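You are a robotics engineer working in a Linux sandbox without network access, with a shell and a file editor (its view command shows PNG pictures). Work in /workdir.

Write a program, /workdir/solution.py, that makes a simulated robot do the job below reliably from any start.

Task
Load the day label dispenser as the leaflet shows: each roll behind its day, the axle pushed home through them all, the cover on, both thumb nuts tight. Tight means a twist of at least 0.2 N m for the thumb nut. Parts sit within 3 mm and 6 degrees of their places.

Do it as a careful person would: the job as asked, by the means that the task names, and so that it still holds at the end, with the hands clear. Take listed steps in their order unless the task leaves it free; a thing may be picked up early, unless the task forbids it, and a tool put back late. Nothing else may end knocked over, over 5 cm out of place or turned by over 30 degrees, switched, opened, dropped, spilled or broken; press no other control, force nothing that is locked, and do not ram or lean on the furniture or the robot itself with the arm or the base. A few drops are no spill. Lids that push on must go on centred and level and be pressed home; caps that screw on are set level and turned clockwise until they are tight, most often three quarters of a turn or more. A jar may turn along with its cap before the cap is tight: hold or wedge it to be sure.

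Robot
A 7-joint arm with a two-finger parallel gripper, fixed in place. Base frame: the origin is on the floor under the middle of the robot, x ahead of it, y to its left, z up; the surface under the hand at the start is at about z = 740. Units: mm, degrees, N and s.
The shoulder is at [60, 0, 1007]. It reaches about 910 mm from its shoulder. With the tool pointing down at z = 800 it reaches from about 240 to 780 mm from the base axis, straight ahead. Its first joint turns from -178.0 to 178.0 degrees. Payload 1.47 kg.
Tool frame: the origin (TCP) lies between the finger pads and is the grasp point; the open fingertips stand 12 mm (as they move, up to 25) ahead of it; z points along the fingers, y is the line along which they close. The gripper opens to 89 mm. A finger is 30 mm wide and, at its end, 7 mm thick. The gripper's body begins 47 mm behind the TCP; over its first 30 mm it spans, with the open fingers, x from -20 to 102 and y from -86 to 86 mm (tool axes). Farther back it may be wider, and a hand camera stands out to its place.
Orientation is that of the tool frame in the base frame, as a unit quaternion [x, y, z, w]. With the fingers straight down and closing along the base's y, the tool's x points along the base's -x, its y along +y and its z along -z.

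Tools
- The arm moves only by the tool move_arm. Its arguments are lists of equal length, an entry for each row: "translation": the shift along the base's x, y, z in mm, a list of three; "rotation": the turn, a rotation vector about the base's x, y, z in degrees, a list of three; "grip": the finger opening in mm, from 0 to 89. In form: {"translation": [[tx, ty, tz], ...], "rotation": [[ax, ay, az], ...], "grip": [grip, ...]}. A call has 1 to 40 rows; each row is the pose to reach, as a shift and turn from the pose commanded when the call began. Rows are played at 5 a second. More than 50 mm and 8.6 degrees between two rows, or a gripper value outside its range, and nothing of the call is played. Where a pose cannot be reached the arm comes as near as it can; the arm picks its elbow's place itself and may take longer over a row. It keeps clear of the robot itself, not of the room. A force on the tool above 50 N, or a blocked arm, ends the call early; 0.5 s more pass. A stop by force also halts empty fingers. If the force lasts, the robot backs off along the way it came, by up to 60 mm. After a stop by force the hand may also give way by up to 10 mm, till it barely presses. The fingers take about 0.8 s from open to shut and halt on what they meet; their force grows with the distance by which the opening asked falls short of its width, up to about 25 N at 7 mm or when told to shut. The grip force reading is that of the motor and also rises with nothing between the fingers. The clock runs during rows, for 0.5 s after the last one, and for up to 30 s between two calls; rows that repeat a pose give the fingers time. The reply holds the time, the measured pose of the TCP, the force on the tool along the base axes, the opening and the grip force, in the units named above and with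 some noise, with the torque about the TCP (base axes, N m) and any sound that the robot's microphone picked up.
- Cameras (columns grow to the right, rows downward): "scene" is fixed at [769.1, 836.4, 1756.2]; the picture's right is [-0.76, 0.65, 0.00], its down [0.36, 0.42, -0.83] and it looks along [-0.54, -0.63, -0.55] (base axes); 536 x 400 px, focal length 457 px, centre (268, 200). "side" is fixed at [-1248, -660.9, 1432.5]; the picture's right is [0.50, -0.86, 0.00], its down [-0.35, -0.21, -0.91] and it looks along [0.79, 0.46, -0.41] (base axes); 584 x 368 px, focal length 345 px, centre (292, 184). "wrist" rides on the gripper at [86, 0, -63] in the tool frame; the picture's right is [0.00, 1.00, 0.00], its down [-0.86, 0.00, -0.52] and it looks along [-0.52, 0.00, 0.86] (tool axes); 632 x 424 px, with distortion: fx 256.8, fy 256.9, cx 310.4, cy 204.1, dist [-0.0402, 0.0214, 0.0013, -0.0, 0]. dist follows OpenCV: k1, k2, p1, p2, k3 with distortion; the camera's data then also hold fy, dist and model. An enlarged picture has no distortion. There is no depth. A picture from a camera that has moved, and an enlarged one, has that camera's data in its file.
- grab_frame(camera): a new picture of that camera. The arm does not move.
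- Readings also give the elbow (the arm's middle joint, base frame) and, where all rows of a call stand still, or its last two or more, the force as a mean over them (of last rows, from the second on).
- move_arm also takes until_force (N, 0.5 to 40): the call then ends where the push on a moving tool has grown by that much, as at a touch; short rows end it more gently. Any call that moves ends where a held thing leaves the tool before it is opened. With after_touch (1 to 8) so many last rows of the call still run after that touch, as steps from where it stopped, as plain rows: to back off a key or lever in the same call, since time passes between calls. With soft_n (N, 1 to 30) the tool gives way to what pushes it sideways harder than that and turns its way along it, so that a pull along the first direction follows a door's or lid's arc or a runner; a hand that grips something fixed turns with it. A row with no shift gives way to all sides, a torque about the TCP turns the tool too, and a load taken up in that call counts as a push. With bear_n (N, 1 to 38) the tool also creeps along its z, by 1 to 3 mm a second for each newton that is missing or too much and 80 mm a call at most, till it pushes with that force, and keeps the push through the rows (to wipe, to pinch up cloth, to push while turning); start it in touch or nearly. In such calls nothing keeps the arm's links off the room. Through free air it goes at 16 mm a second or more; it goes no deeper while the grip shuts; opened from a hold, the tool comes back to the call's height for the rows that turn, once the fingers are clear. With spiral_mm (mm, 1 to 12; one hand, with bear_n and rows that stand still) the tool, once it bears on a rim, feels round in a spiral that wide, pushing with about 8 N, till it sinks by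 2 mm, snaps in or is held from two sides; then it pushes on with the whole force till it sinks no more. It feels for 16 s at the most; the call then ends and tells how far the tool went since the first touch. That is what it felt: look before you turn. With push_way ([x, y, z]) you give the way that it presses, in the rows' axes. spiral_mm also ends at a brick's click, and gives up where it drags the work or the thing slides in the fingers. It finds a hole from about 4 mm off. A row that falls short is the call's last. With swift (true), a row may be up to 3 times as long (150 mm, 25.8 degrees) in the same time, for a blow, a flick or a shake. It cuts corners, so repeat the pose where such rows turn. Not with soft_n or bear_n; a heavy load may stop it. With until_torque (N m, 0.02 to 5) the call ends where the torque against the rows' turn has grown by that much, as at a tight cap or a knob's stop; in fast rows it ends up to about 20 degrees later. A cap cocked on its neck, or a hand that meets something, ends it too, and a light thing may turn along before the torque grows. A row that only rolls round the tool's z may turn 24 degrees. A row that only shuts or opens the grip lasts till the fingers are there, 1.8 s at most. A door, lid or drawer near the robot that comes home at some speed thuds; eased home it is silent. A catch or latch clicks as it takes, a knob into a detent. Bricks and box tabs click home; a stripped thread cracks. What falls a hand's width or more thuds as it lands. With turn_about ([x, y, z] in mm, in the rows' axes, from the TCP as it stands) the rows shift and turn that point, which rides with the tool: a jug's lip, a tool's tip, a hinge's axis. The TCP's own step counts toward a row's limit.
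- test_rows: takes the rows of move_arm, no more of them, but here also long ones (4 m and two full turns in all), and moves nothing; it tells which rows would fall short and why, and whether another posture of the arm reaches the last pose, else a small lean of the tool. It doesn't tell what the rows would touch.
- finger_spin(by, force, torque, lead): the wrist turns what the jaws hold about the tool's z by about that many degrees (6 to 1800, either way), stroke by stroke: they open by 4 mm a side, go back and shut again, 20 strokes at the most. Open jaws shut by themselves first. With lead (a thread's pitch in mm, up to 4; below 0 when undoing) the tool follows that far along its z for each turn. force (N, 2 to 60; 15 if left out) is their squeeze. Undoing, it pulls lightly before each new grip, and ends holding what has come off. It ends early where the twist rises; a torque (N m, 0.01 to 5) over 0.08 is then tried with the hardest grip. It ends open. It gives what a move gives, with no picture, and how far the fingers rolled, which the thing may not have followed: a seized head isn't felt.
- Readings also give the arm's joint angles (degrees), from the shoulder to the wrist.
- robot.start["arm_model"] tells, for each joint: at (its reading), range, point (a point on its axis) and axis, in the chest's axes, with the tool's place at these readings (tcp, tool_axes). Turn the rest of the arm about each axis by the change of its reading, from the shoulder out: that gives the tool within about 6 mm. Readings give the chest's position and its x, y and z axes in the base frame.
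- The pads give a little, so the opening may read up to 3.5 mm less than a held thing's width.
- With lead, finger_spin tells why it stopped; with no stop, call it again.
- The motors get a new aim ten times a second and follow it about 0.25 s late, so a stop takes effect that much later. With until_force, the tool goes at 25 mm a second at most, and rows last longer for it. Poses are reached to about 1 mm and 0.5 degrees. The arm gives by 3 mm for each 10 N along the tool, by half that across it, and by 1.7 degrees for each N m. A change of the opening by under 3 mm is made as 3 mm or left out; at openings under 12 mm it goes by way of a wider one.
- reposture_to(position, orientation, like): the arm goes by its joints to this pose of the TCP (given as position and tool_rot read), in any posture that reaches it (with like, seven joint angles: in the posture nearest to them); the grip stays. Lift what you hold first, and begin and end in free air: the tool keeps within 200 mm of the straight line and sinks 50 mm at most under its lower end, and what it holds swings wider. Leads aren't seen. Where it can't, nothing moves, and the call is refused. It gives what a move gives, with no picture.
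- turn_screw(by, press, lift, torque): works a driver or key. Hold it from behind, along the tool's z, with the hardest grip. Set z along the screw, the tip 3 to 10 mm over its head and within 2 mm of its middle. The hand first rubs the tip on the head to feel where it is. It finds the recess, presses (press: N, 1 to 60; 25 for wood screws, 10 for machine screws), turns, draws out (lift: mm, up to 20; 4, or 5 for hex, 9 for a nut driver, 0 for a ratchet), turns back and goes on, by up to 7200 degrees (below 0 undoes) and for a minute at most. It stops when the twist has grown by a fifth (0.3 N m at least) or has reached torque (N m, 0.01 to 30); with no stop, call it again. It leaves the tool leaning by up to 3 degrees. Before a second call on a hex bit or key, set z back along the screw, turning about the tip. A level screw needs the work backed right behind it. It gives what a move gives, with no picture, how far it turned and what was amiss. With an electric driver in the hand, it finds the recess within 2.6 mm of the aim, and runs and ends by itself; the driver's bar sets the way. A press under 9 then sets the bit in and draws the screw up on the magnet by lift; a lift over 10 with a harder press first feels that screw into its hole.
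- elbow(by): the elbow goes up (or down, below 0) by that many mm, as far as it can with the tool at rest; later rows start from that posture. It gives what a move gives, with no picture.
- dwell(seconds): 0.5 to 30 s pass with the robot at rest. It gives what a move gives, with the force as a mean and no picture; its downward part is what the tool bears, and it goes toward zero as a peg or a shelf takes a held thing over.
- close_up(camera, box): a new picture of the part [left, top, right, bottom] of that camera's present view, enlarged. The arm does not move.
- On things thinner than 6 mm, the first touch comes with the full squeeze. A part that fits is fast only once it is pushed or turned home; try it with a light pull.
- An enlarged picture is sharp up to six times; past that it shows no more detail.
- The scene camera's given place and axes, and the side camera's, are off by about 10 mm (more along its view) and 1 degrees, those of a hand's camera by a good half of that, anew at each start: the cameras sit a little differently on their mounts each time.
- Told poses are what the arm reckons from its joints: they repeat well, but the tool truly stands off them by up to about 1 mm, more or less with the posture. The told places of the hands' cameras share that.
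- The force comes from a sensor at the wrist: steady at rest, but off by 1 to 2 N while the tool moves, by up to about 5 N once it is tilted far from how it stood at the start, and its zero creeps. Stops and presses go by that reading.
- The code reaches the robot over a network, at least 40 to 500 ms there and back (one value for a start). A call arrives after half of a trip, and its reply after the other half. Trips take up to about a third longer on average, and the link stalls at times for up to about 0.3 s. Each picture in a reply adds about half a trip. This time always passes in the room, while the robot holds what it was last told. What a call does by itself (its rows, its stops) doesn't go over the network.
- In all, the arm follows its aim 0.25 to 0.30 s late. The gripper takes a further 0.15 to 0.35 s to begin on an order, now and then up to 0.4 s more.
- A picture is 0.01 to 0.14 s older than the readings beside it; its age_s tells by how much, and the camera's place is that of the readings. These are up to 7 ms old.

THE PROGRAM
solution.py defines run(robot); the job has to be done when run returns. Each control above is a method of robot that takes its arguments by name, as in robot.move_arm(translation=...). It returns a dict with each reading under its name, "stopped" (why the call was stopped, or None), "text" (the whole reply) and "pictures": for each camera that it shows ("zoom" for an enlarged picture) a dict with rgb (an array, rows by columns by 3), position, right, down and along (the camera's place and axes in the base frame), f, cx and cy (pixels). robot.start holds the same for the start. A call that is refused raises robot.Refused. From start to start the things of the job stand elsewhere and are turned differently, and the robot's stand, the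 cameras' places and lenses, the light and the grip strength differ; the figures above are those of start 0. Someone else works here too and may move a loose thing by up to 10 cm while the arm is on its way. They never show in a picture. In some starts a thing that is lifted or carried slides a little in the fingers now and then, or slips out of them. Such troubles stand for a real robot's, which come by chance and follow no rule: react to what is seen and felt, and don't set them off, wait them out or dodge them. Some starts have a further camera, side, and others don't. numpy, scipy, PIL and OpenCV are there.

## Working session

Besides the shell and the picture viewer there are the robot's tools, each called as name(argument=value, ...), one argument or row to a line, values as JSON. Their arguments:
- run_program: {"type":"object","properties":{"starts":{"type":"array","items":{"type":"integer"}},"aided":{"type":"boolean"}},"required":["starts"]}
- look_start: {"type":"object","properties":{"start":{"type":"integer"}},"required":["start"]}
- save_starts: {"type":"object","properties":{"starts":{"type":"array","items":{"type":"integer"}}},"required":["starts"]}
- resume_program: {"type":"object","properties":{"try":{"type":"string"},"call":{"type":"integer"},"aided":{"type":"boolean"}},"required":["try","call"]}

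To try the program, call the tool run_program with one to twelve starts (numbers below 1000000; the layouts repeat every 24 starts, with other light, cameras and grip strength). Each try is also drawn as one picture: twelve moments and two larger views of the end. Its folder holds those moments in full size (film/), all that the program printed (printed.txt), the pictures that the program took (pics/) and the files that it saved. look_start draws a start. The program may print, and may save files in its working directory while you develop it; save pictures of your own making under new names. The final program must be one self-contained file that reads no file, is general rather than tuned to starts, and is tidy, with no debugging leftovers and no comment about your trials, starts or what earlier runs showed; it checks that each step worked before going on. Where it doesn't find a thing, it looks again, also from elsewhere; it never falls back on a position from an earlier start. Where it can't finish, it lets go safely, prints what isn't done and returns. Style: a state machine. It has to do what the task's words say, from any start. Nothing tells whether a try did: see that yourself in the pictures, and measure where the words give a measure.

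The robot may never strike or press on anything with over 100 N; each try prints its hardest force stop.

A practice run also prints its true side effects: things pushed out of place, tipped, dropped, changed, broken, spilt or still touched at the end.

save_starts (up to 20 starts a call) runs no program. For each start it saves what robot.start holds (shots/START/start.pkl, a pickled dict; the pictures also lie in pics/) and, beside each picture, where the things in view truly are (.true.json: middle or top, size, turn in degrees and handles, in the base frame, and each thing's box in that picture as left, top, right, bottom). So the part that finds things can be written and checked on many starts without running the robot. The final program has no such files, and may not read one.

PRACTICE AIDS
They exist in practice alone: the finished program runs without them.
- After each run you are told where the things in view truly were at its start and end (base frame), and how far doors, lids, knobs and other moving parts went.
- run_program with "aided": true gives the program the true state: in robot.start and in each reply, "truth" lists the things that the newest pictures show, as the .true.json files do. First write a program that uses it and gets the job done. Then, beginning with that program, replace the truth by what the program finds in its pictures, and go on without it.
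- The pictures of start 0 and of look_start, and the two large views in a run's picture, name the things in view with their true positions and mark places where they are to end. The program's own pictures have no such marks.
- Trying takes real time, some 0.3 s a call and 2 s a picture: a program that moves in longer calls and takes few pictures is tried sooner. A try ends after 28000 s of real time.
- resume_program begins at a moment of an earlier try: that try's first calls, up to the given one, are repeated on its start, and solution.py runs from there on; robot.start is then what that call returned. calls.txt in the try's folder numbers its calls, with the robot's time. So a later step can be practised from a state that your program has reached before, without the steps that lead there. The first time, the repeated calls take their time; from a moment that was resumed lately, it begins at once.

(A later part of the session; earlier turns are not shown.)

```bash
cd /workdir && cat src/d_parts.py src/d_spot.py
```

```text
def lathe(*rings):
    """Points on circles about the first axis, each given as (place along it, radius)."""
    a = np.linspace(0.0, 2 * np.pi, 60, endpoint=False)
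    return np.vstack([np.column_stack([np.full(len(a), x), r * np.cos(a), r * np.sin(a)]) for x, r in rings])


class Solid:
    """A convex piece of a part: a body of revolution about the first axis, or a box."""

    def __init__(self, points):
        self.points = points
        self.round = len(points) > 8
        low, high = points.min(0), points.max(0)
        self.middle, self.half = (low + high) / 2, (high - low) / 2
        along = np.linspace(low[0], high[0], int(self.half[0] / 4.0) + 2)
        self.skin = lathe(*[(x, self.half[1]) for x in along])[::5] if self.round else skin(*zip(low, high), 10.0)

    def distance(self, points):
        q = np.abs(points - self.middle)
        if self.round:
            return outside(np.stack([q[..., 0], np.hypot(q[..., 1], q[..., 2])], -1) - self.half[:2])
        return outside(q - self.half)

    def outline(self, eye, gap):
        """Points along its outline as seen from the eye, and the outline's direction at each."""
        rays = unit(self.points - eye)
        facing = axis_frame(eye, rays.mean(0)).into(self.points)
        flat = (facing[:, 1:] / np.maximum(facing[:, :1], 1.0) * 1000.0).astype(np.float32)
        order = cv2.convexHull(flat, clockwise=False, returnPoints=False).ravel()
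        loop = self.points[np.append(order, order[0])]
        run = np.append(0.0, np.cumsum(np.linalg.norm(np.diff(loop, axis=0), axis=1)))
        places = np.arange(gap / 2, run[-1], gap)
        piece = np.searchsorted(run, places) - 1
        along = unit(np.diff(loop, axis=0))[piece]
        return loop[piece] + along * (places - run[piece])[:, None], along


SHAPES = {
    'roll': [Solid(lathe((-ROLL_HALF, ROLL_R), (ROLL_HALF, ROLL_R)))],
    'axle': [Solid(lathe((-AXLE_HALF, KNOB_R - 1.5), (1.5 - AXLE_HALF, KNOB_R), (KNOB_LENGTH - AXLE_HALF, KNOB_R))),
             Solid(lathe((KNOB_LENGTH - AXLE_HALF, ROD_R), (AXLE_HALF - 5.0, ROD_R), (AXLE_HALF, 3.0)))],
    'cover': [Solid(corners(*[(-half, half) for half in COVER_HALF]))],
    'nut': [Solid(lathe((-NUT_HALF, NUT_R), (NUT_HALF, NUT_R)))],
}


class Part:
    """A loose part and its pose in the dispenser's frame, as far as that is known."""

    def __init__(self, kind, name, seat=None):
        self.kind, self.name, self.seat = kind, name, seat
        self.pose = None
        self.done = False
        self.setbacks = 0

    def __str__(self):
        return self.kind if self.name == self.kind else '%s %s' % (self.name, self.kind)

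    @property
    def solids(self):
        return SHAPES[self.kind]

    @property
    def points(self):
        return np.vstack([solid.points for solid in self.solids])

    @property
    def skin(self):
        """Points all over it, a few mm apart."""
        return np.vstack([solid.skin for solid in self.solids])

    def distance(self, points, pose=None):
        inside = (pose or self.pose).into(points)
        return np.min([solid.distance(inside) for solid in self.solids], axis=0)

    def around(self, pose, margin):
        """The corners of a box around the part at this pose."""
        return pose.out(corners(*zip(self.points.min(0) - margin, self.points.max(0) + margin)))

    def resting_height(self, pose):
        """How high its middle is if it lies like this on the table, the tray, the dispenser's base or the cover's rest."""
        u, v, _ = pose.origin
        if self.kind == 'cover':
            return 15.0 if abs(v + 101.0) < 35.0 and abs(u) < 80.0 else COVER_HALF[2]
        ground = TRAY_TOP if -400 < u < -179 and -86 < v < 65 else BASE_TOP if abs(u) < WALL_IN and -36 < v < 56 else 0.0
        return ground + pose.origin[2] - pose.out(self.points)[:, 2].min()

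    def turn_onto(self, pose, goal):
        """The least turn, as a rotation vector, that makes the part at `pose` lie as at `goal`."""
        if self.kind == 'cover':
            return min((turn_between(pose.axes, goal.spun(angle * EZ).axes) for angle in (0, 180)), key=np.linalg.norm)
        axis, aim = pose.axes[:, 0], goal.axes[:, 0]
        aim = -aim if self.kind != 'axle' and axis @ aim < 0 else aim
        across = np.cross(axis, aim)
        size = np.linalg.norm(across)
        return across / max(size, 1e-9) * np.degrees(np.arctan2(size, axis @ aim))

    def lies_at(self, pose, goal, distance=3.0, angle=6.0):
        return (np.linalg.norm(pose.origin - goal.origin) < distance
                and np.linalg.norm(self.turn_onto(pose, goal)) < angle)

    def likeness(self, view, pose=None):
        """How much each pixel looks like this part; it falls by about one across its outline."""
        if self.kind == 'cover':
            gleam = ramp(view.rgb.min(2).astype(np.float32), 232.0, 248.0) * ramp(view.val, 1.04, 1.12)
            return np.maximum(view.hued(213, 25) * ramp(view.sat, 0.03, 0.17) * ramp(view.val, 0.4, 0.6), gleam)
        if self.kind == 'nut':
            return -np.log(view.val + 0.1)
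        if self.kind == 'axle':
            nearest = np.linalg.norm(pose.into(view.camera.origin)[1:])
            matt = cv2.morphologyEx(view.val, cv2.MORPH_OPEN, disc(8.0 * view.f / max(nearest, 60.0)))
            return np.log(1.2 / (np.minimum(matt, 1.1) + 0.1)) * (1.0 - tray_colour(view))
        if self.name == 'black':
            red, green, blue = cv2.split(view.colour)
            tinge = np.maximum(np.abs(green - red), np.abs(blue - green) - 0.03) / (view.val + 0.08)
            return ramp(view.val, 0.75, 0.4) * ramp(tinge, 0.2, 0.06)
        return view.hued(*ROLL_HUES[self.name]) * ramp(view.sat, *((0.3, 0.55) if self.name == 'blue' else (0.1, 0.35)))


ROLL_HUES = dict(HUES, brown=(23, 10))


def disc(pixels):
    return cv2.getStructuringElement(cv2.MORPH_ELLIPSE, (int(min(pixels, 120.0)) | 1,) * 2)


def tray_colour(view):
    return view.hued(188, 22) * ramp(view.sat, 0.08, 0.34)


def hidden(points, eye, obstacles, skip=0.0):
    """Which points have an obstacle between them and the eye, farther off than `skip`."""
    way = eye - points
    steps = np.arange(skip + 1.0, 150.0, 4.0)[:, None, None]
    along = points + np.minimum(steps, np.linalg.norm(way, axis=1)[:, None]) * unit(way)
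    return np.any([(distance(along) < 0.8).any(0) for distance in obstacles], axis=0) if obstacles else np.zeros(len(points), bool)


class Outline:
    """The visible outline of a part at a pose, and how an image falls across it within `reach` mm."""

    def __init__(self, view, image, part, pose, reach, obstacles):
        eye = pose.into(view.camera.origin)
        points, along = [], []
        for solid in part.solids:
            p, t = solid.outline(eye, max(1.5, solid.half.max() / 50.0))
            alone = ~hidden(p, eye, [other.distance for other in part.solids if other is not solid])
            points.append(p[alone])
            along.append(t[alone])
        points, along = np.vstack(points), np.vstack(along)
        places = pose.out(points)
        keep = np.isfinite(view.sample(image, view.project(places)[None])[0]) & (view.camera.into(places)[:, 2] > 20.0)
        keep[keep] = ~hidden(places[keep], view.camera.origin, obstacles, 3.0)
        self.view, self.points = view, points[keep]
        if len(self.points) < 12:
            raise Trouble('too little of the %s is in view' % part)
        self.pixels = view.project(places[keep])
        normals = unit(view.project(pose.out(self.points + 0.2 * along[keep])) - self.pixels)[:, ::-1] * [1, -1]
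        scale = view.f / view.camera.into(places[keep])[:, 2:]
        self.across = normals / scale
        span = max(min(0.15 * reach, 0.8), 1.5 / np.median(scale))
        self.offsets = np.arange(-reach - span, reach + 1.1 * span, span / 4.0)
        self.profiles = view.sample(image, self.pixels[:, None] + self.offsets[:, None] * (normals * scale)[:, None])
        self.edge, self.fall = steps_along(-self.profiles, self.offsets, 4)
        lengthwise = np.diff(view.project(pose.out(self.points.mean(0) + [0 * EX, EX])), axis=0)[0]
        angle = np.arctan2(*normals.T) - np.arctan2(*lengthwise)
        self.side = np.round(angle / (np.pi / 2)).astype(int) % 4
        self.weight = 1.0 / np.sqrt(np.bincount(self.side)[self.side])

    def shifts(self, pose):
        """How far each point moves outward, in mm, if the part takes another pose."""
        return ((self.view.project(pose.out(self.points)) - self.pixels) * self.across).sum(1)

    def votes(self, shifts):
        """For each row of shifts, how much of the shifted outline lies on edges."""
        fall = np.nan_to_num(self.profiles[:, :-8] - self.profiles[:, 8:])
        places = np.round((shifts - self.offsets[4]) / (self.offsets[1] - self.offsets[0])).astype(int)
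        inside = (places >= 0) & (places < fall.shape[1])
        values = fall[np.arange(len(fall)), np.clip(places, 0, fall.shape[1] - 1)] * inside
        return np.tanh(np.maximum(values, 0.0) / 0.25) @ self.weight / self.weight.sum()


SCATTER = np.random.default_rng(0).uniform(-1.0, 1.0, (6000, 6))


def fit_outline(part, pose, view, spread, obstacles=(), axes=np.eye(3), pivot=None, sides=3):
    """Moves the part until its outline lies on the edges in the view.

    `spread` tells how far it may be off: mm along and degrees about the `axes`.
    Gives the pose and the share of the outline found there, as a mean over its
    four sides, of which so many must show.  The axle is judged by its knob.
    """
    image = part.likeness(view, pose)
    pivot = pose.origin if pivot is None else pivot
    pixel = 1.0 / view.scale_at(pivot)
    spread = np.append(spread, 0.1 + 0.6 * pixel)       # the last unknown is how much blur swells the outline

    def placed(x):
        spin = turn(axes @ (x * spread)[3:6])
        return Frame(pivot + axes @ (x * spread)[:3] + spin @ (pose.origin - pivot), spin @ pose.axes)

    def gaps(x):
        return outline.shifts(placed(x)) + x[6] * spread[6] - outline.edge

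    try:
        outline = Outline(view, image, part, pose, 1.3 * spread[:3].max() + 2.0, obstacles)
        slopes = np.array([outline.shifts(placed(step)) for step in np.eye(7)[:6]])
        x = np.append(SCATTER[np.argmax(outline.votes(SCATTER @ slopes) - 0.02 * (SCATTER ** 2).sum(1))], 0.0)
        for reach in (2.0, 1.2, 1.0):
            reach = max(reach, 2.0 * pixel)
            outline = Outline(view, image, part, placed(x), reach, obstacles)
            weight = ramp(outline.fall, 0.03, 0.3) * outline.weight
            for _ in range(3):
                root = np.sqrt(weight / (1.0 + (gaps(x) / (0.1 + 0.2 * reach)) ** 2)) / 0.5
                x = least_squares(lambda x: np.append(root * gaps(x), 2.0 * x), x, max_nfev=3).x
    except Trouble:
        return pose, 0.0
    found = (outline.fall > 0.08) & (np.abs(gaps(x)) < max(0.8, 1.2 * pixel))
    knob = outline.points[:, 0] < KNOB_LENGTH - AXLE_HALF + 0.01
    judged = knob if part.kind == 'axle' and sides > 2 else np.ones_like(found)
    shares = [found[judged & (outline.side == k)].mean() for k in range(4) if (judged & (outline.side == k)).sum() >= 4]
    return placed(x), float(np.sum(shares) / max(len(shares), sides))


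def work_area(view):
    """The pixels that look steeply enough at the table around the dispenser, less its day strip."""
    rows, cols = np.indices(view.free.shape)
    pixels = np.dstack([cols, rows])
    u, v, _ = view.on_level(pixels, 0.0).transpose(2, 0, 1)
    strip = view.outline(corners((-112, 112), (LABEL_V - 12, LABEL_V + 12), (LABEL_Z,)))
    return view.free & ~strip & (view.rays(pixels)[..., 2] < -0.6) & (u > -560) & (u < 325) & (v > -200) & (v < 430)


def patches(view, mask, smallest):
    """The convex outlines of a mask's patches, without lines and specks under `smallest` mm."""
    scale = view.f / view.camera.origin[2]
    mask = cv2.morphologyEx(mask.astype(np.uint8), cv2.MORPH_CLOSE, disc(5.0 * scale))
    outlines, _ = cv2.findContours(mask, cv2.RETR_EXTERNAL, cv2.CHAIN_APPROX_SIMPLE)
    mask = cv2.morphologyEx(cv2.drawContours(mask, outlines, -1, 1, -1), cv2.MORPH_OPEN, disc(smallest * scale))
    outlines, _ = cv2.findContours(mask, cv2.RETR_EXTERNAL, cv2.CHAIN_APPROX_SIMPLE)
    return [cv2.convexHull(outline).astype(np.float32) for outline in outlines if cv2.contourArea(outline) > 10]


def dark_patches(view, area):
    return patches(view, area & (view.val < 0.56) & (tray_colour(view) < 0.25), 13.0)


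def centre_of(outline):
    m = cv2.moments(outline)
    return np.array([m['m10'], m['m01']]) / m['m00']


UPRIGHT = [EZ]
LEVEL = [level(heading) for heading in range(-80, 91, 10)]


def match_patch(view, part, points, patch, axes):
    """The axis with which a round body at rest covers a patch best: (overlap, pose)."""
    best, middle = (0.0, None), centre_of(patch)
    for axis in axes:
        pose = axis_frame(view.on_level(middle, 20.0), axis)
        height = KNOB_R if part.kind == 'axle' else part.resting_height(pose)
        pose = Frame(view.on_level(middle, height), pose.axes)
        shape = cv2.convexHull(view.project(pose.out(points)).astype(np.float32))
        shift = middle - centre_of(shape)
        shared = cv2.intersectConvexConvex(shape + shift.astype(np.float32), patch)[0]
        overlap = shared / (cv2.contourArea(shape) + cv2.contourArea(patch) - shared)
        if overlap > best[0]:
            best = (overlap, Frame(view.on_level(middle + shift, height), pose.axes))
    return best


def spot_roll(view, area, part):
    found = []
    for patch in patches(view, area & (part.likeness(view) > 0.4), 10.0):
        if part.name in ('brown', 'orange'):
            inside = cv2.fillConvexPoly(np.zeros(area.shape, np.uint8), patch.astype(np.int32), 1).astype(bool)
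            if (np.percentile(view.val[inside & (view.sat > 0.1)], 70) > 0.88) != (part.name == 'orange'):
                continue
        found += [match_patch(view, part, part.points, patch, axes) for axes in (LEVEL, UPRIGHT)]
    return [match for match in found if match[0] > 0.65]


def spot_nut(view, area, part):
    found = []
    for patch in dark_patches(view, area):
        overlap, pose = match_patch(view, part, part.points, patch, LEVEL)
        found += [match_patch(view, part, part.points, patch, UPRIGHT), (overlap - 0.1, pose)]
    return [match for match in found if match[0] > 0.6]


def spot_axle(view, area, part):
    """Looks for a knob from which a dark-flanked rod leads away."""
    found = []
    knob = part.solids[0]
    shade = np.log(view.val + 0.1)
    headings = np.radians(np.arange(0.0, 360.0, 0.5))[:, None]
    along = np.arange(16.0, 240.0, 4.0)

    def lane(start, side):
        x, y = along * np.cos(headings) - side * np.sin(headings), along * np.sin(headings) + side * np.cos(headings)
        return view.sample(shade, view.project(start + np.dstack([x, y, np.broadcast_to(-AXLE_DIP * along, x.shape)])))

    for patch in dark_patches(view, area):
        overlap, pose = match_patch(view, part, knob.points - knob.middle, patch, LEVEL)
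        if overlap < 0.5:
            continue
        evidence = np.minimum(*[lane(pose.origin, s * 12.0) - np.minimum(lane(pose.origin, s * 3.0), lane(pose.origin, s * 5.5))
                                for s in (-1, 1)])
        seen = np.isfinite(evidence).mean(1) > 0.55
        score = np.where(seen, np.mean(np.nan_to_num(np.clip(evidence / 0.12, -1, 1), nan=0.4), axis=1), 0.0)
        score = np.convolve(np.tile(score, 3), np.ones(3) / 3, 'same')[len(score):-len(score)]
        axis = unit(level(np.degrees(headings[score.argmax(), 0])) - AXLE_DIP * EZ)
        found.append((score.max(), axis_frame(pose.origin - knob.middle[0] * axis, axis)))
    return [match for match in found if match[0] > 0.3]


def spot_cover(view, area, part):
    """Looks for a bluish rectangle."""
    image = part.likeness(view) * ramp(view.sat, 0.45, 0.3)
    image[view.outline(corners((-WALL_OUT, WALL_OUT), (-30, 30), (0, 60)))] = 0.0
    image[~area] = 0.0
    res, steps = 2.0, np.arange(-400.0, 401.0, 2.0)
    inner = (2 * COVER_HALF[:2] / res).astype(int) | 1
    best = (0.0, None)
    for heading in np.arange(-90.0, 90.0, 2.0):
        frame = flat_frame(view.camera.origin * [1, 1, 0], heading)
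        flat = np.nan_to_num(view.plan(image, frame, steps, steps, 16.0))
        sums = [cv2.boxFilter(flat, -1, tuple(map(int, size)), normalize=False) for size in (inner, inner + 8)]
        score = (2 * sums[0] - sums[1]) / inner.prod()
        row, col = np.unravel_index(score.argmax(), score.shape)
        if score[row, col] > best[0]:
            best = (score[row, col], Frame(frame.out([steps[col], steps[row], 15.0]), frame.axes))
    return [best] if best[0] > 0.45 else []


def spot(view, part):
    """Where in an overview the part might be, the likeliest pose first."""
    finder = {'roll': spot_roll, 'axle': spot_axle, 'cover': spot_cover, 'nut': spot_nut}[part.kind]
    return [pose for _, pose in sorted(finder(view, work_area(view), part), key=lambda match: -match[0])]
```

```bash
cd /workdir && cat src/e_grips.py; cat src/dev.py src/m.py
```

```text
WIDTH = {'roll': 2 * ROLL_R, 'axle': 2 * ROD_R, 'cover': 2 * COVER_HALF[1], 'nut': 2 * NUT_R}
SLACK = {'roll': 12.0, 'axle': 14.0, 'cover': 8.0, 'nut': 12.0}
NUT_UPRIGHT = axis_frame(np.zeros(3), EZ).inverse()


def pinch(x, bottom, heading, lean, width):
    """The tool with its fingertips over x and their lowest corner at the height `bottom`."""
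    tips = Frame([x, 0.0, bottom + 15.0 * abs(np.sin(np.radians(lean)))], attitude(heading, lean))
    return tips.backed(tip_ahead(width))


def nut_pinch(heading, lean):
    """A grip on an upright nut; a leaning one has a corner of the pads at the nut's axis."""
    ahead = 12.0 * np.clip(lean / 35.0, -1.0, 1.0) * np.cos(np.radians(lean))
    return flat_frame(np.zeros(3), heading).carry(pinch(ahead, 3.0 - NUT_HALF, 0.0, lean, WIDTH['nut']))


def grips(kind, anywhere=False):
    """The ways to hold a part, as (cost, the tool in the part's frame)."""
    width = WIDTH[kind]
    if kind == 'roll':
        return [(0.5 * abs(x) + heading / 60.0, pinch(x, -11.0, heading, lean, width)) for heading in (0, 180)
                for lean in (0, 8, 16, 24, 32, 45, -8, -16, -24, -32, -45) for x in (0, 2, -2, 4, -4, 7, -7)]
    if kind == 'axle':
        places, middle = ((-70, -48, -24, 0, 24, 48), -24) if anywhere else ((-72, -80, -64, -88, -93, -50), -72)
        return [(0.2 * abs(x - middle) + heading / 30.0, pinch(x, -6.0, heading, lean, width)) for heading in (0, 180)
                for lean in (0, 8, 16, 24, 32, 40, 48, 56, -8, -16, -24) for x in places
                if x - 0.4 * abs(lean) > KNOB_LENGTH - AXLE_HALF + 17.5]
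    if kind == 'cover':
        return [(0.15 * abs(x - 45 * side) + 0.1 * abs(x), pinch(x, bottom, 90 - 90 * side, lean, width))
                for side in (1, -1) for lean in (0, 7, 14, 21, 28, 35, -7, -14) for x in range(-75, 76, 15)
                for bottom in (-7.0, -1.8)]
    return [(0.0, NUT_UPRIGHT.carry(nut_pinch(0.0, lean))) for lean in range(-45, 61, 5)]


def knob_grips():
    """The ways to hold the axle's knob that keep the fingers off the wall when it is home."""
    return [(0.0, pinch(KNOB_LENGTH - AXLE_HALF - 18.0, -12.0, heading, lean * (1 - heading / 90), 2 * KNOB_R))
            for heading in (0, 180) for lean in (0, 10, 20, 30)]


def alike(kind):
    """The turns that leave a part looking the same, as (costs, matrices)."""
    if kind == 'cover':
        return np.array([0.0, 60.0]), np.array([np.eye(3), turn(180.0 * EZ)])
    spins = turn(np.outer(np.arange(-180.0, 180.0, 5.0), EX))
    if kind == 'axle':
        return np.zeros(len(spins)), spins
    return np.repeat([0.0, 60.0], len(spins)), np.vstack([spins, turn(180.0 * EZ) @ spins])


class Spot:
    """A pose at which a part is taken or left, with the ways in and out and what stands around it."""

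    def __init__(self, room, kind, pose, obstacles, ways, opening):
        self.room, self.pose, self.ways = room, pose, ways
        self.obstacles = [distance for distance in obstacles if distance(pose.origin[None])[0] < 420.0]
        self.costs, turns = alike(kind)
        self.axes = pose.axes @ turns
        self.points = hand_points(opening)

    def tools(self, grip):
        """The tool poses within reach that give this grip here, the most upright first."""
        p, R = self.pose.origin + self.axes @ grip.origin, self.axes @ grip.axes
        tilt = np.degrees(np.arccos(np.clip(-R[:, 2, 2], -1.0, 1.0)))
        axes = self.room.axes @ R
        good = tilt < 62.0
        for way in [np.zeros(3)] + self.ways:
            good &= in_reach(self.room.out(p + way), axes, 1.0)
        cost = self.costs + tilt + 0.03 * np.abs(wrist_roll(self.room.out(p), axes))
        return [(cost[i], Frame(p[i], R[i])) for i in np.argsort(cost) if good[i]][:8]

    def best(self, tools, limit):
        """The best of these tool poses, with tight room counted against it: (cost, pose)."""
        best = (limit, None)
        for cost, tool in tools:
            if cost >= best[0]:
                break
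            gap = clearance(np.vstack([tool.moved(k * self.ways[0]).out(self.points) for k in (0.0, 0.25, 0.5)]), self.obstacles)
            if gap > 0.3:
                best = min(best, (cost + 4.0 * max(0.0, 3.5 - gap) ** 2, tool), key=lambda option: option[0])
        return best


def plan_grip(choices, take, leave):
    """The best grip that works at both spots: (tool where the part is taken, tool where it is left)."""
    options = [(cost, take.tools(grip), leave.tools(grip)) for cost, grip in choices]
    options = [(cost + first[0][0] + last[0][0], cost, first, last) for cost, first, last in options if first and last]
    best = (400.0, None)
    for least, cost, first, last in sorted(options, key=lambda option: option[0]):
        if least >= best[0]:
            break
        take_cost, take_tool = take.best(first, best[0] - cost - last[0][0])
        if take_tool is not None:
            leave_cost, leave_tool = leave.best(last, best[0] - cost - take_cost)
            if leave_tool is not None:
                best = (cost + take_cost + leave_cost, (take_tool, leave_tool))
    return best[1]


# ---- development only ----
import pickle, time, traceback, sys, os, glob, builtins
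np.set_printoptions(precision=2, suppress=True, linewidth=160)
_log = open('log.txt', 'w', buffering=1)
say = builtins.print
def print(*a, **k):
    say(*a, file=_log, **k)
class Spy:
    def __init__(s, robot):
        s._r = robot; s.start = robot.start; s.Refused = robot.Refused; s.truth = {}; s.n = 0; s.t = 0; s.last = robot.start; s.verbose = True
        s.take(robot.start)
    def take(s, r):
        nuts = 0
        for t in r.get('truth') or []:
            k = t['name']
            if k == 'thumb nut':
                k = k + str(nuts); nuts += 1
            s.truth[k] = t
        s.fresh = r.get('truth')
        if 't' in r: s.t = r['t']; s.last = r
    def __getattr__(s, k):
        f = getattr(s._r, k)
        def call(**kw):
            r = f(**kw); s.n += 1; s.take(r)
            if k not in ('close_up', 'grab_frame', 'test_rows'):
                extra = {a: b for a, b in r.items() if a not in ('stopped', 'text', 't', 'position', 'tool_rot', 'force', 'moment', 'grip_width', 'grip_force', 'joint angles', 'elbow', "joints allow a turn about the tool's z of", 'chest position', 'chest axes', 'truth', 'pictures', 'mean force')}
                if s.verbose or extra or r['stopped']:
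                    J = JOB[0]
                    p = np.array(r['position']); F = np.array(r.get('mean force', r['force'])); M = np.array(r['moment'])
                    if J and J.frame is not None: p = J.frame.into(p); F = F @ J.frame.axes; M = M @ J.frame.axes
                    o = {a: b for a, b in kw.items() if a not in ('translation', 'rotation', 'grip', 'push_way')}
                    print(f"   [{s.n} t={s.t}] {k if k != 'move_arm' else len(kw['grip'])} {o or ''} p={p.round(1)} F={F.round(1)} M={M} w={r['grip_width']} gf={r['grip_force']}", (r['stopped'] or '').replace('the force on the tool changed by as much as was asked', 'TOUCH').split('; the commanded')[0], {a: b for a, b in extra.items() if not a.startswith('stop')} or '', 'SHORT' if 'out of reach' in r['text'] else '')
            return r
        return call
JOB = [None]; TAG = ['']; EXTRA = [None]
_look = Eye.look
def look(self, points=None):
    v = _look(self, points)
    J = JOB[0]; v.n = self.robot.n; v.truth = self.robot.fresh
    fr = lambda f: None if f is None else (f.origin, f.axes)
    ok, jpg = cv2.imencode('.png', v.rgb[..., ::-1])
    pickle.dump(dict(png=jpg, f=v.f, centre=v.centre, told=fr(v.told), tool=fr(v.tool), opening=v.opening, mount=fr(self.mount), frame=fr(J.frame), truth=self.robot.fresh, tag=TAG[0], inD=True, tint=self.tint, extra=EXTRA[0], parts=flat(J.parts), within=fr(self.within)), open('w%04d.pk' % self.robot.n, 'wb'))
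    return v
Eye.look = look
def truth_frame(th):
    red = np.array(th['red label roll']['centre']); br = np.array(th['brown label roll']['centre'])
    h = round(heading_of(br - red) / 45) * 45
    o = red + 374 * level(h) - 35 * level(h + 90); o[2] = 740
    return flat_frame(o, h)
def tell(J, *names):
    for t in J.robot.fresh or []:
        if any(n in t['name'] for n in names):
            print('   TRUE', t['name'], J.frame.into(t['centre']).round(1), 'yaw', round(wrap(t['yaw'] - J.frame.heading), 1), 'tilt', t['tilt'], t['foot_top_z'], ('pitch %.1f' % axle_pitch(t)) if 'axle' in t['name'] else '', {k: v for k, v in t.items() if k not in ('name', 'centre', 'size', 'yaw', 'tilt', 'foot_top_z')} or '')
def peek(J, *names):
    """fresh truth of everything via the scene camera"""
    J.robot.grab_frame(camera='scene'); tell(J, *names)
def flat(o):
    if isinstance(o, Frame): return ('F', o.origin, o.axes)
    if isinstance(o, dict): return {k: flat(v) for k, v in o.items()}
    if isinstance(o, list): return [flat(v) for v in o]
    if type(o).__name__ == 'Part': return ('P', flat(o.__dict__))
    return o
def unflat(o):
    if isinstance(o, tuple) and len(o) == 3 and isinstance(o[0], str) and o[0] == 'F': return Frame(o[1], o[2])
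    if isinstance(o, tuple) and len(o) == 2 and isinstance(o[0], str) and o[0] == 'P':
        p = Part.__new__(Part); p.__dict__.update(unflat(o[1])); return p
    if isinstance(o, dict): return {k: unflat(v) for k, v in o.items()}
    if isinstance(o, list): return [unflat(v) for v in o]
    return o
def checkpoint(J, state):
    J.hand.note(J.robot.move_arm(translation=[[0, 0, 0]], rotation=[[0, 0, 0]], grip=[J.hand.grip]))
    d = dict(ip=J.parts.index(J.part) if J.part else None, job=flat({k: v for k, v in J.__dict__.items() if k not in ('robot', 'hand', 'eye')}), eye=flat({k: v for k, v in J.eye.__dict__.items() if k not in ('robot', 'hand')}),
             aim=(J.hand.aim_p, J.hand.aim_R, J.hand.grip), n=J.robot.n, state=state, t=J.robot.t, p=J.hand.p, truth=J.robot.truth)
    pickle.dump(d, open('c%04d.ck' % J.robot.n, 'wb')); print('CHECKPOINT', state, J.robot.n, J.robot.t)
def make(robot):
    """a fresh job, or the one whose checkpoint matches the resumed moment"""
    robot = Spy(robot)
    if robot.start['t'] < 1:
        J = Job(robot); JOB[0] = J; return J, 'locate'
    best = None
    for f in sorted(glob.glob('/workdir/runs/*/c*.ck'), reverse=True):
        d = pickle.load(open(f, 'rb'))
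        e = abs(d['t'] - robot.start['t']) * 0.02 + np.abs(d['p'] - robot.start['position']).max()
        if best is None or e < best[0]: best = (e, f, d)
    e, f, d = best; say('resume from', f, e)
    J = Job.__new__(Job); JOB[0] = J; J.robot = robot; J.hand = Hand(robot); J.hand.aim_p, J.hand.aim_R, J.hand.grip = d['aim']
    J.eye = Eye.__new__(Eye); J.eye.__dict__.update(unflat(d['eye'])); J.eye.robot, J.eye.hand = robot, J.hand
    J.__dict__.update(unflat(d['job'])); J.axle, J.cover = J.parts[7:9]; J.part = J.parts[d['ip']] if d['ip'] is not None else None; robot.n = d['n']; robot.truth = {**d['truth'], **robot.truth}
    return J, d['state']
def axle_pitch(t):
    ext = t['foot_top_z'][1] - t['foot_top_z'][0]; tilt = np.radians(t['tilt'])
    ps = np.radians(np.arange(0, 30, 0.05)); r = np.arccos(np.clip(np.cos(tilt) / np.cos(ps), -1, 1))
    return np.degrees(ps[np.abs(262 * np.sin(ps) + 22 * np.cos(ps) * (np.abs(np.cos(r)) + np.sin(r)) - ext).argmin()])
_measure = Job.measure
def measure(self, part, guess, view, *a, **k):
    f = 'w%04d.pk' % view.n; d = pickle.load(open(f, 'rb')); d['tag'] = '%s %s' % (STATE[0], part)
    d['extra'] = flat(dict(kind=part.kind, name=part.name, guess=guess, a=list(a), k=k)); pickle.dump(d, open(f, 'wb'))
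    pose, share = _measure(self, part, guess, view, *a, **k)
    key = {'roll': part.name + ' label', 'axle': 'axle', 'cover': 'cover', 'nut': 'thumb'}[part.kind]
    T = [t for t in self.robot.fresh or [] if key in t['name']]
    s = ''
    if T:
        t = min(T, key=lambda t: np.linalg.norm(self.frame.into(t['centre']) - pose.origin))
        s = 'err %s true yaw %.1f tilt %s' % ((pose.origin - self.frame.into(t['centre'])).round(1), wrap(t['yaw'] - self.frame.heading), t['tilt'])
    print('  MEASURE w%04d' % self.robot.n, part, 'q %.2f' % share, pose.origin.round(1), 'moved', (pose.origin - guess.origin).round(1), part.turn_onto(guess, pose).round(1), 'h %.1f z %.1f' % (pose.heading, np.degrees(np.arcsin(pose.axes[2, 0]))), s)
    TAG[0] = STATE[0]; EXTRA[0] = None
    return pose, share
Job.measure = measure
STATE = ['']
def run(robot):
    J, state = make(robot); robot = J.robot; troubles = 0
    while state != 'done':
        STATE[0] = TAG[0] = state
        robot.verbose = state not in ('locate', 'calibrate', 'survey')
        if state in ('take', 'push_axle', 'tighten', 'survey'): checkpoint(J, state)
        print('STATE', state, J.part, 't=%.0f' % robot.t)
        try:
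            last, state = state, getattr(J, state)()
            if last == 'calibrate' and robot.truth:
                T = truth_frame(robot.truth)
                print('frame', T.into(J.frame.origin), wrap(J.frame.heading - T.heading))
        except Trouble as e:
            troubles += 1
            print('TROUBLE', state, J.part, e); say('TROUBLE n=%d' % robot.n, state, J.part, e)
            peek(J, '')
            if troubles >= MAXT or J.part is None: break
            state = 'recover'
    say('end', state, 'calls', robot.n, 't', robot.t, [str(p) for p in J.parts if not p.done])
    peek(J, '')
MAXT = 1
```

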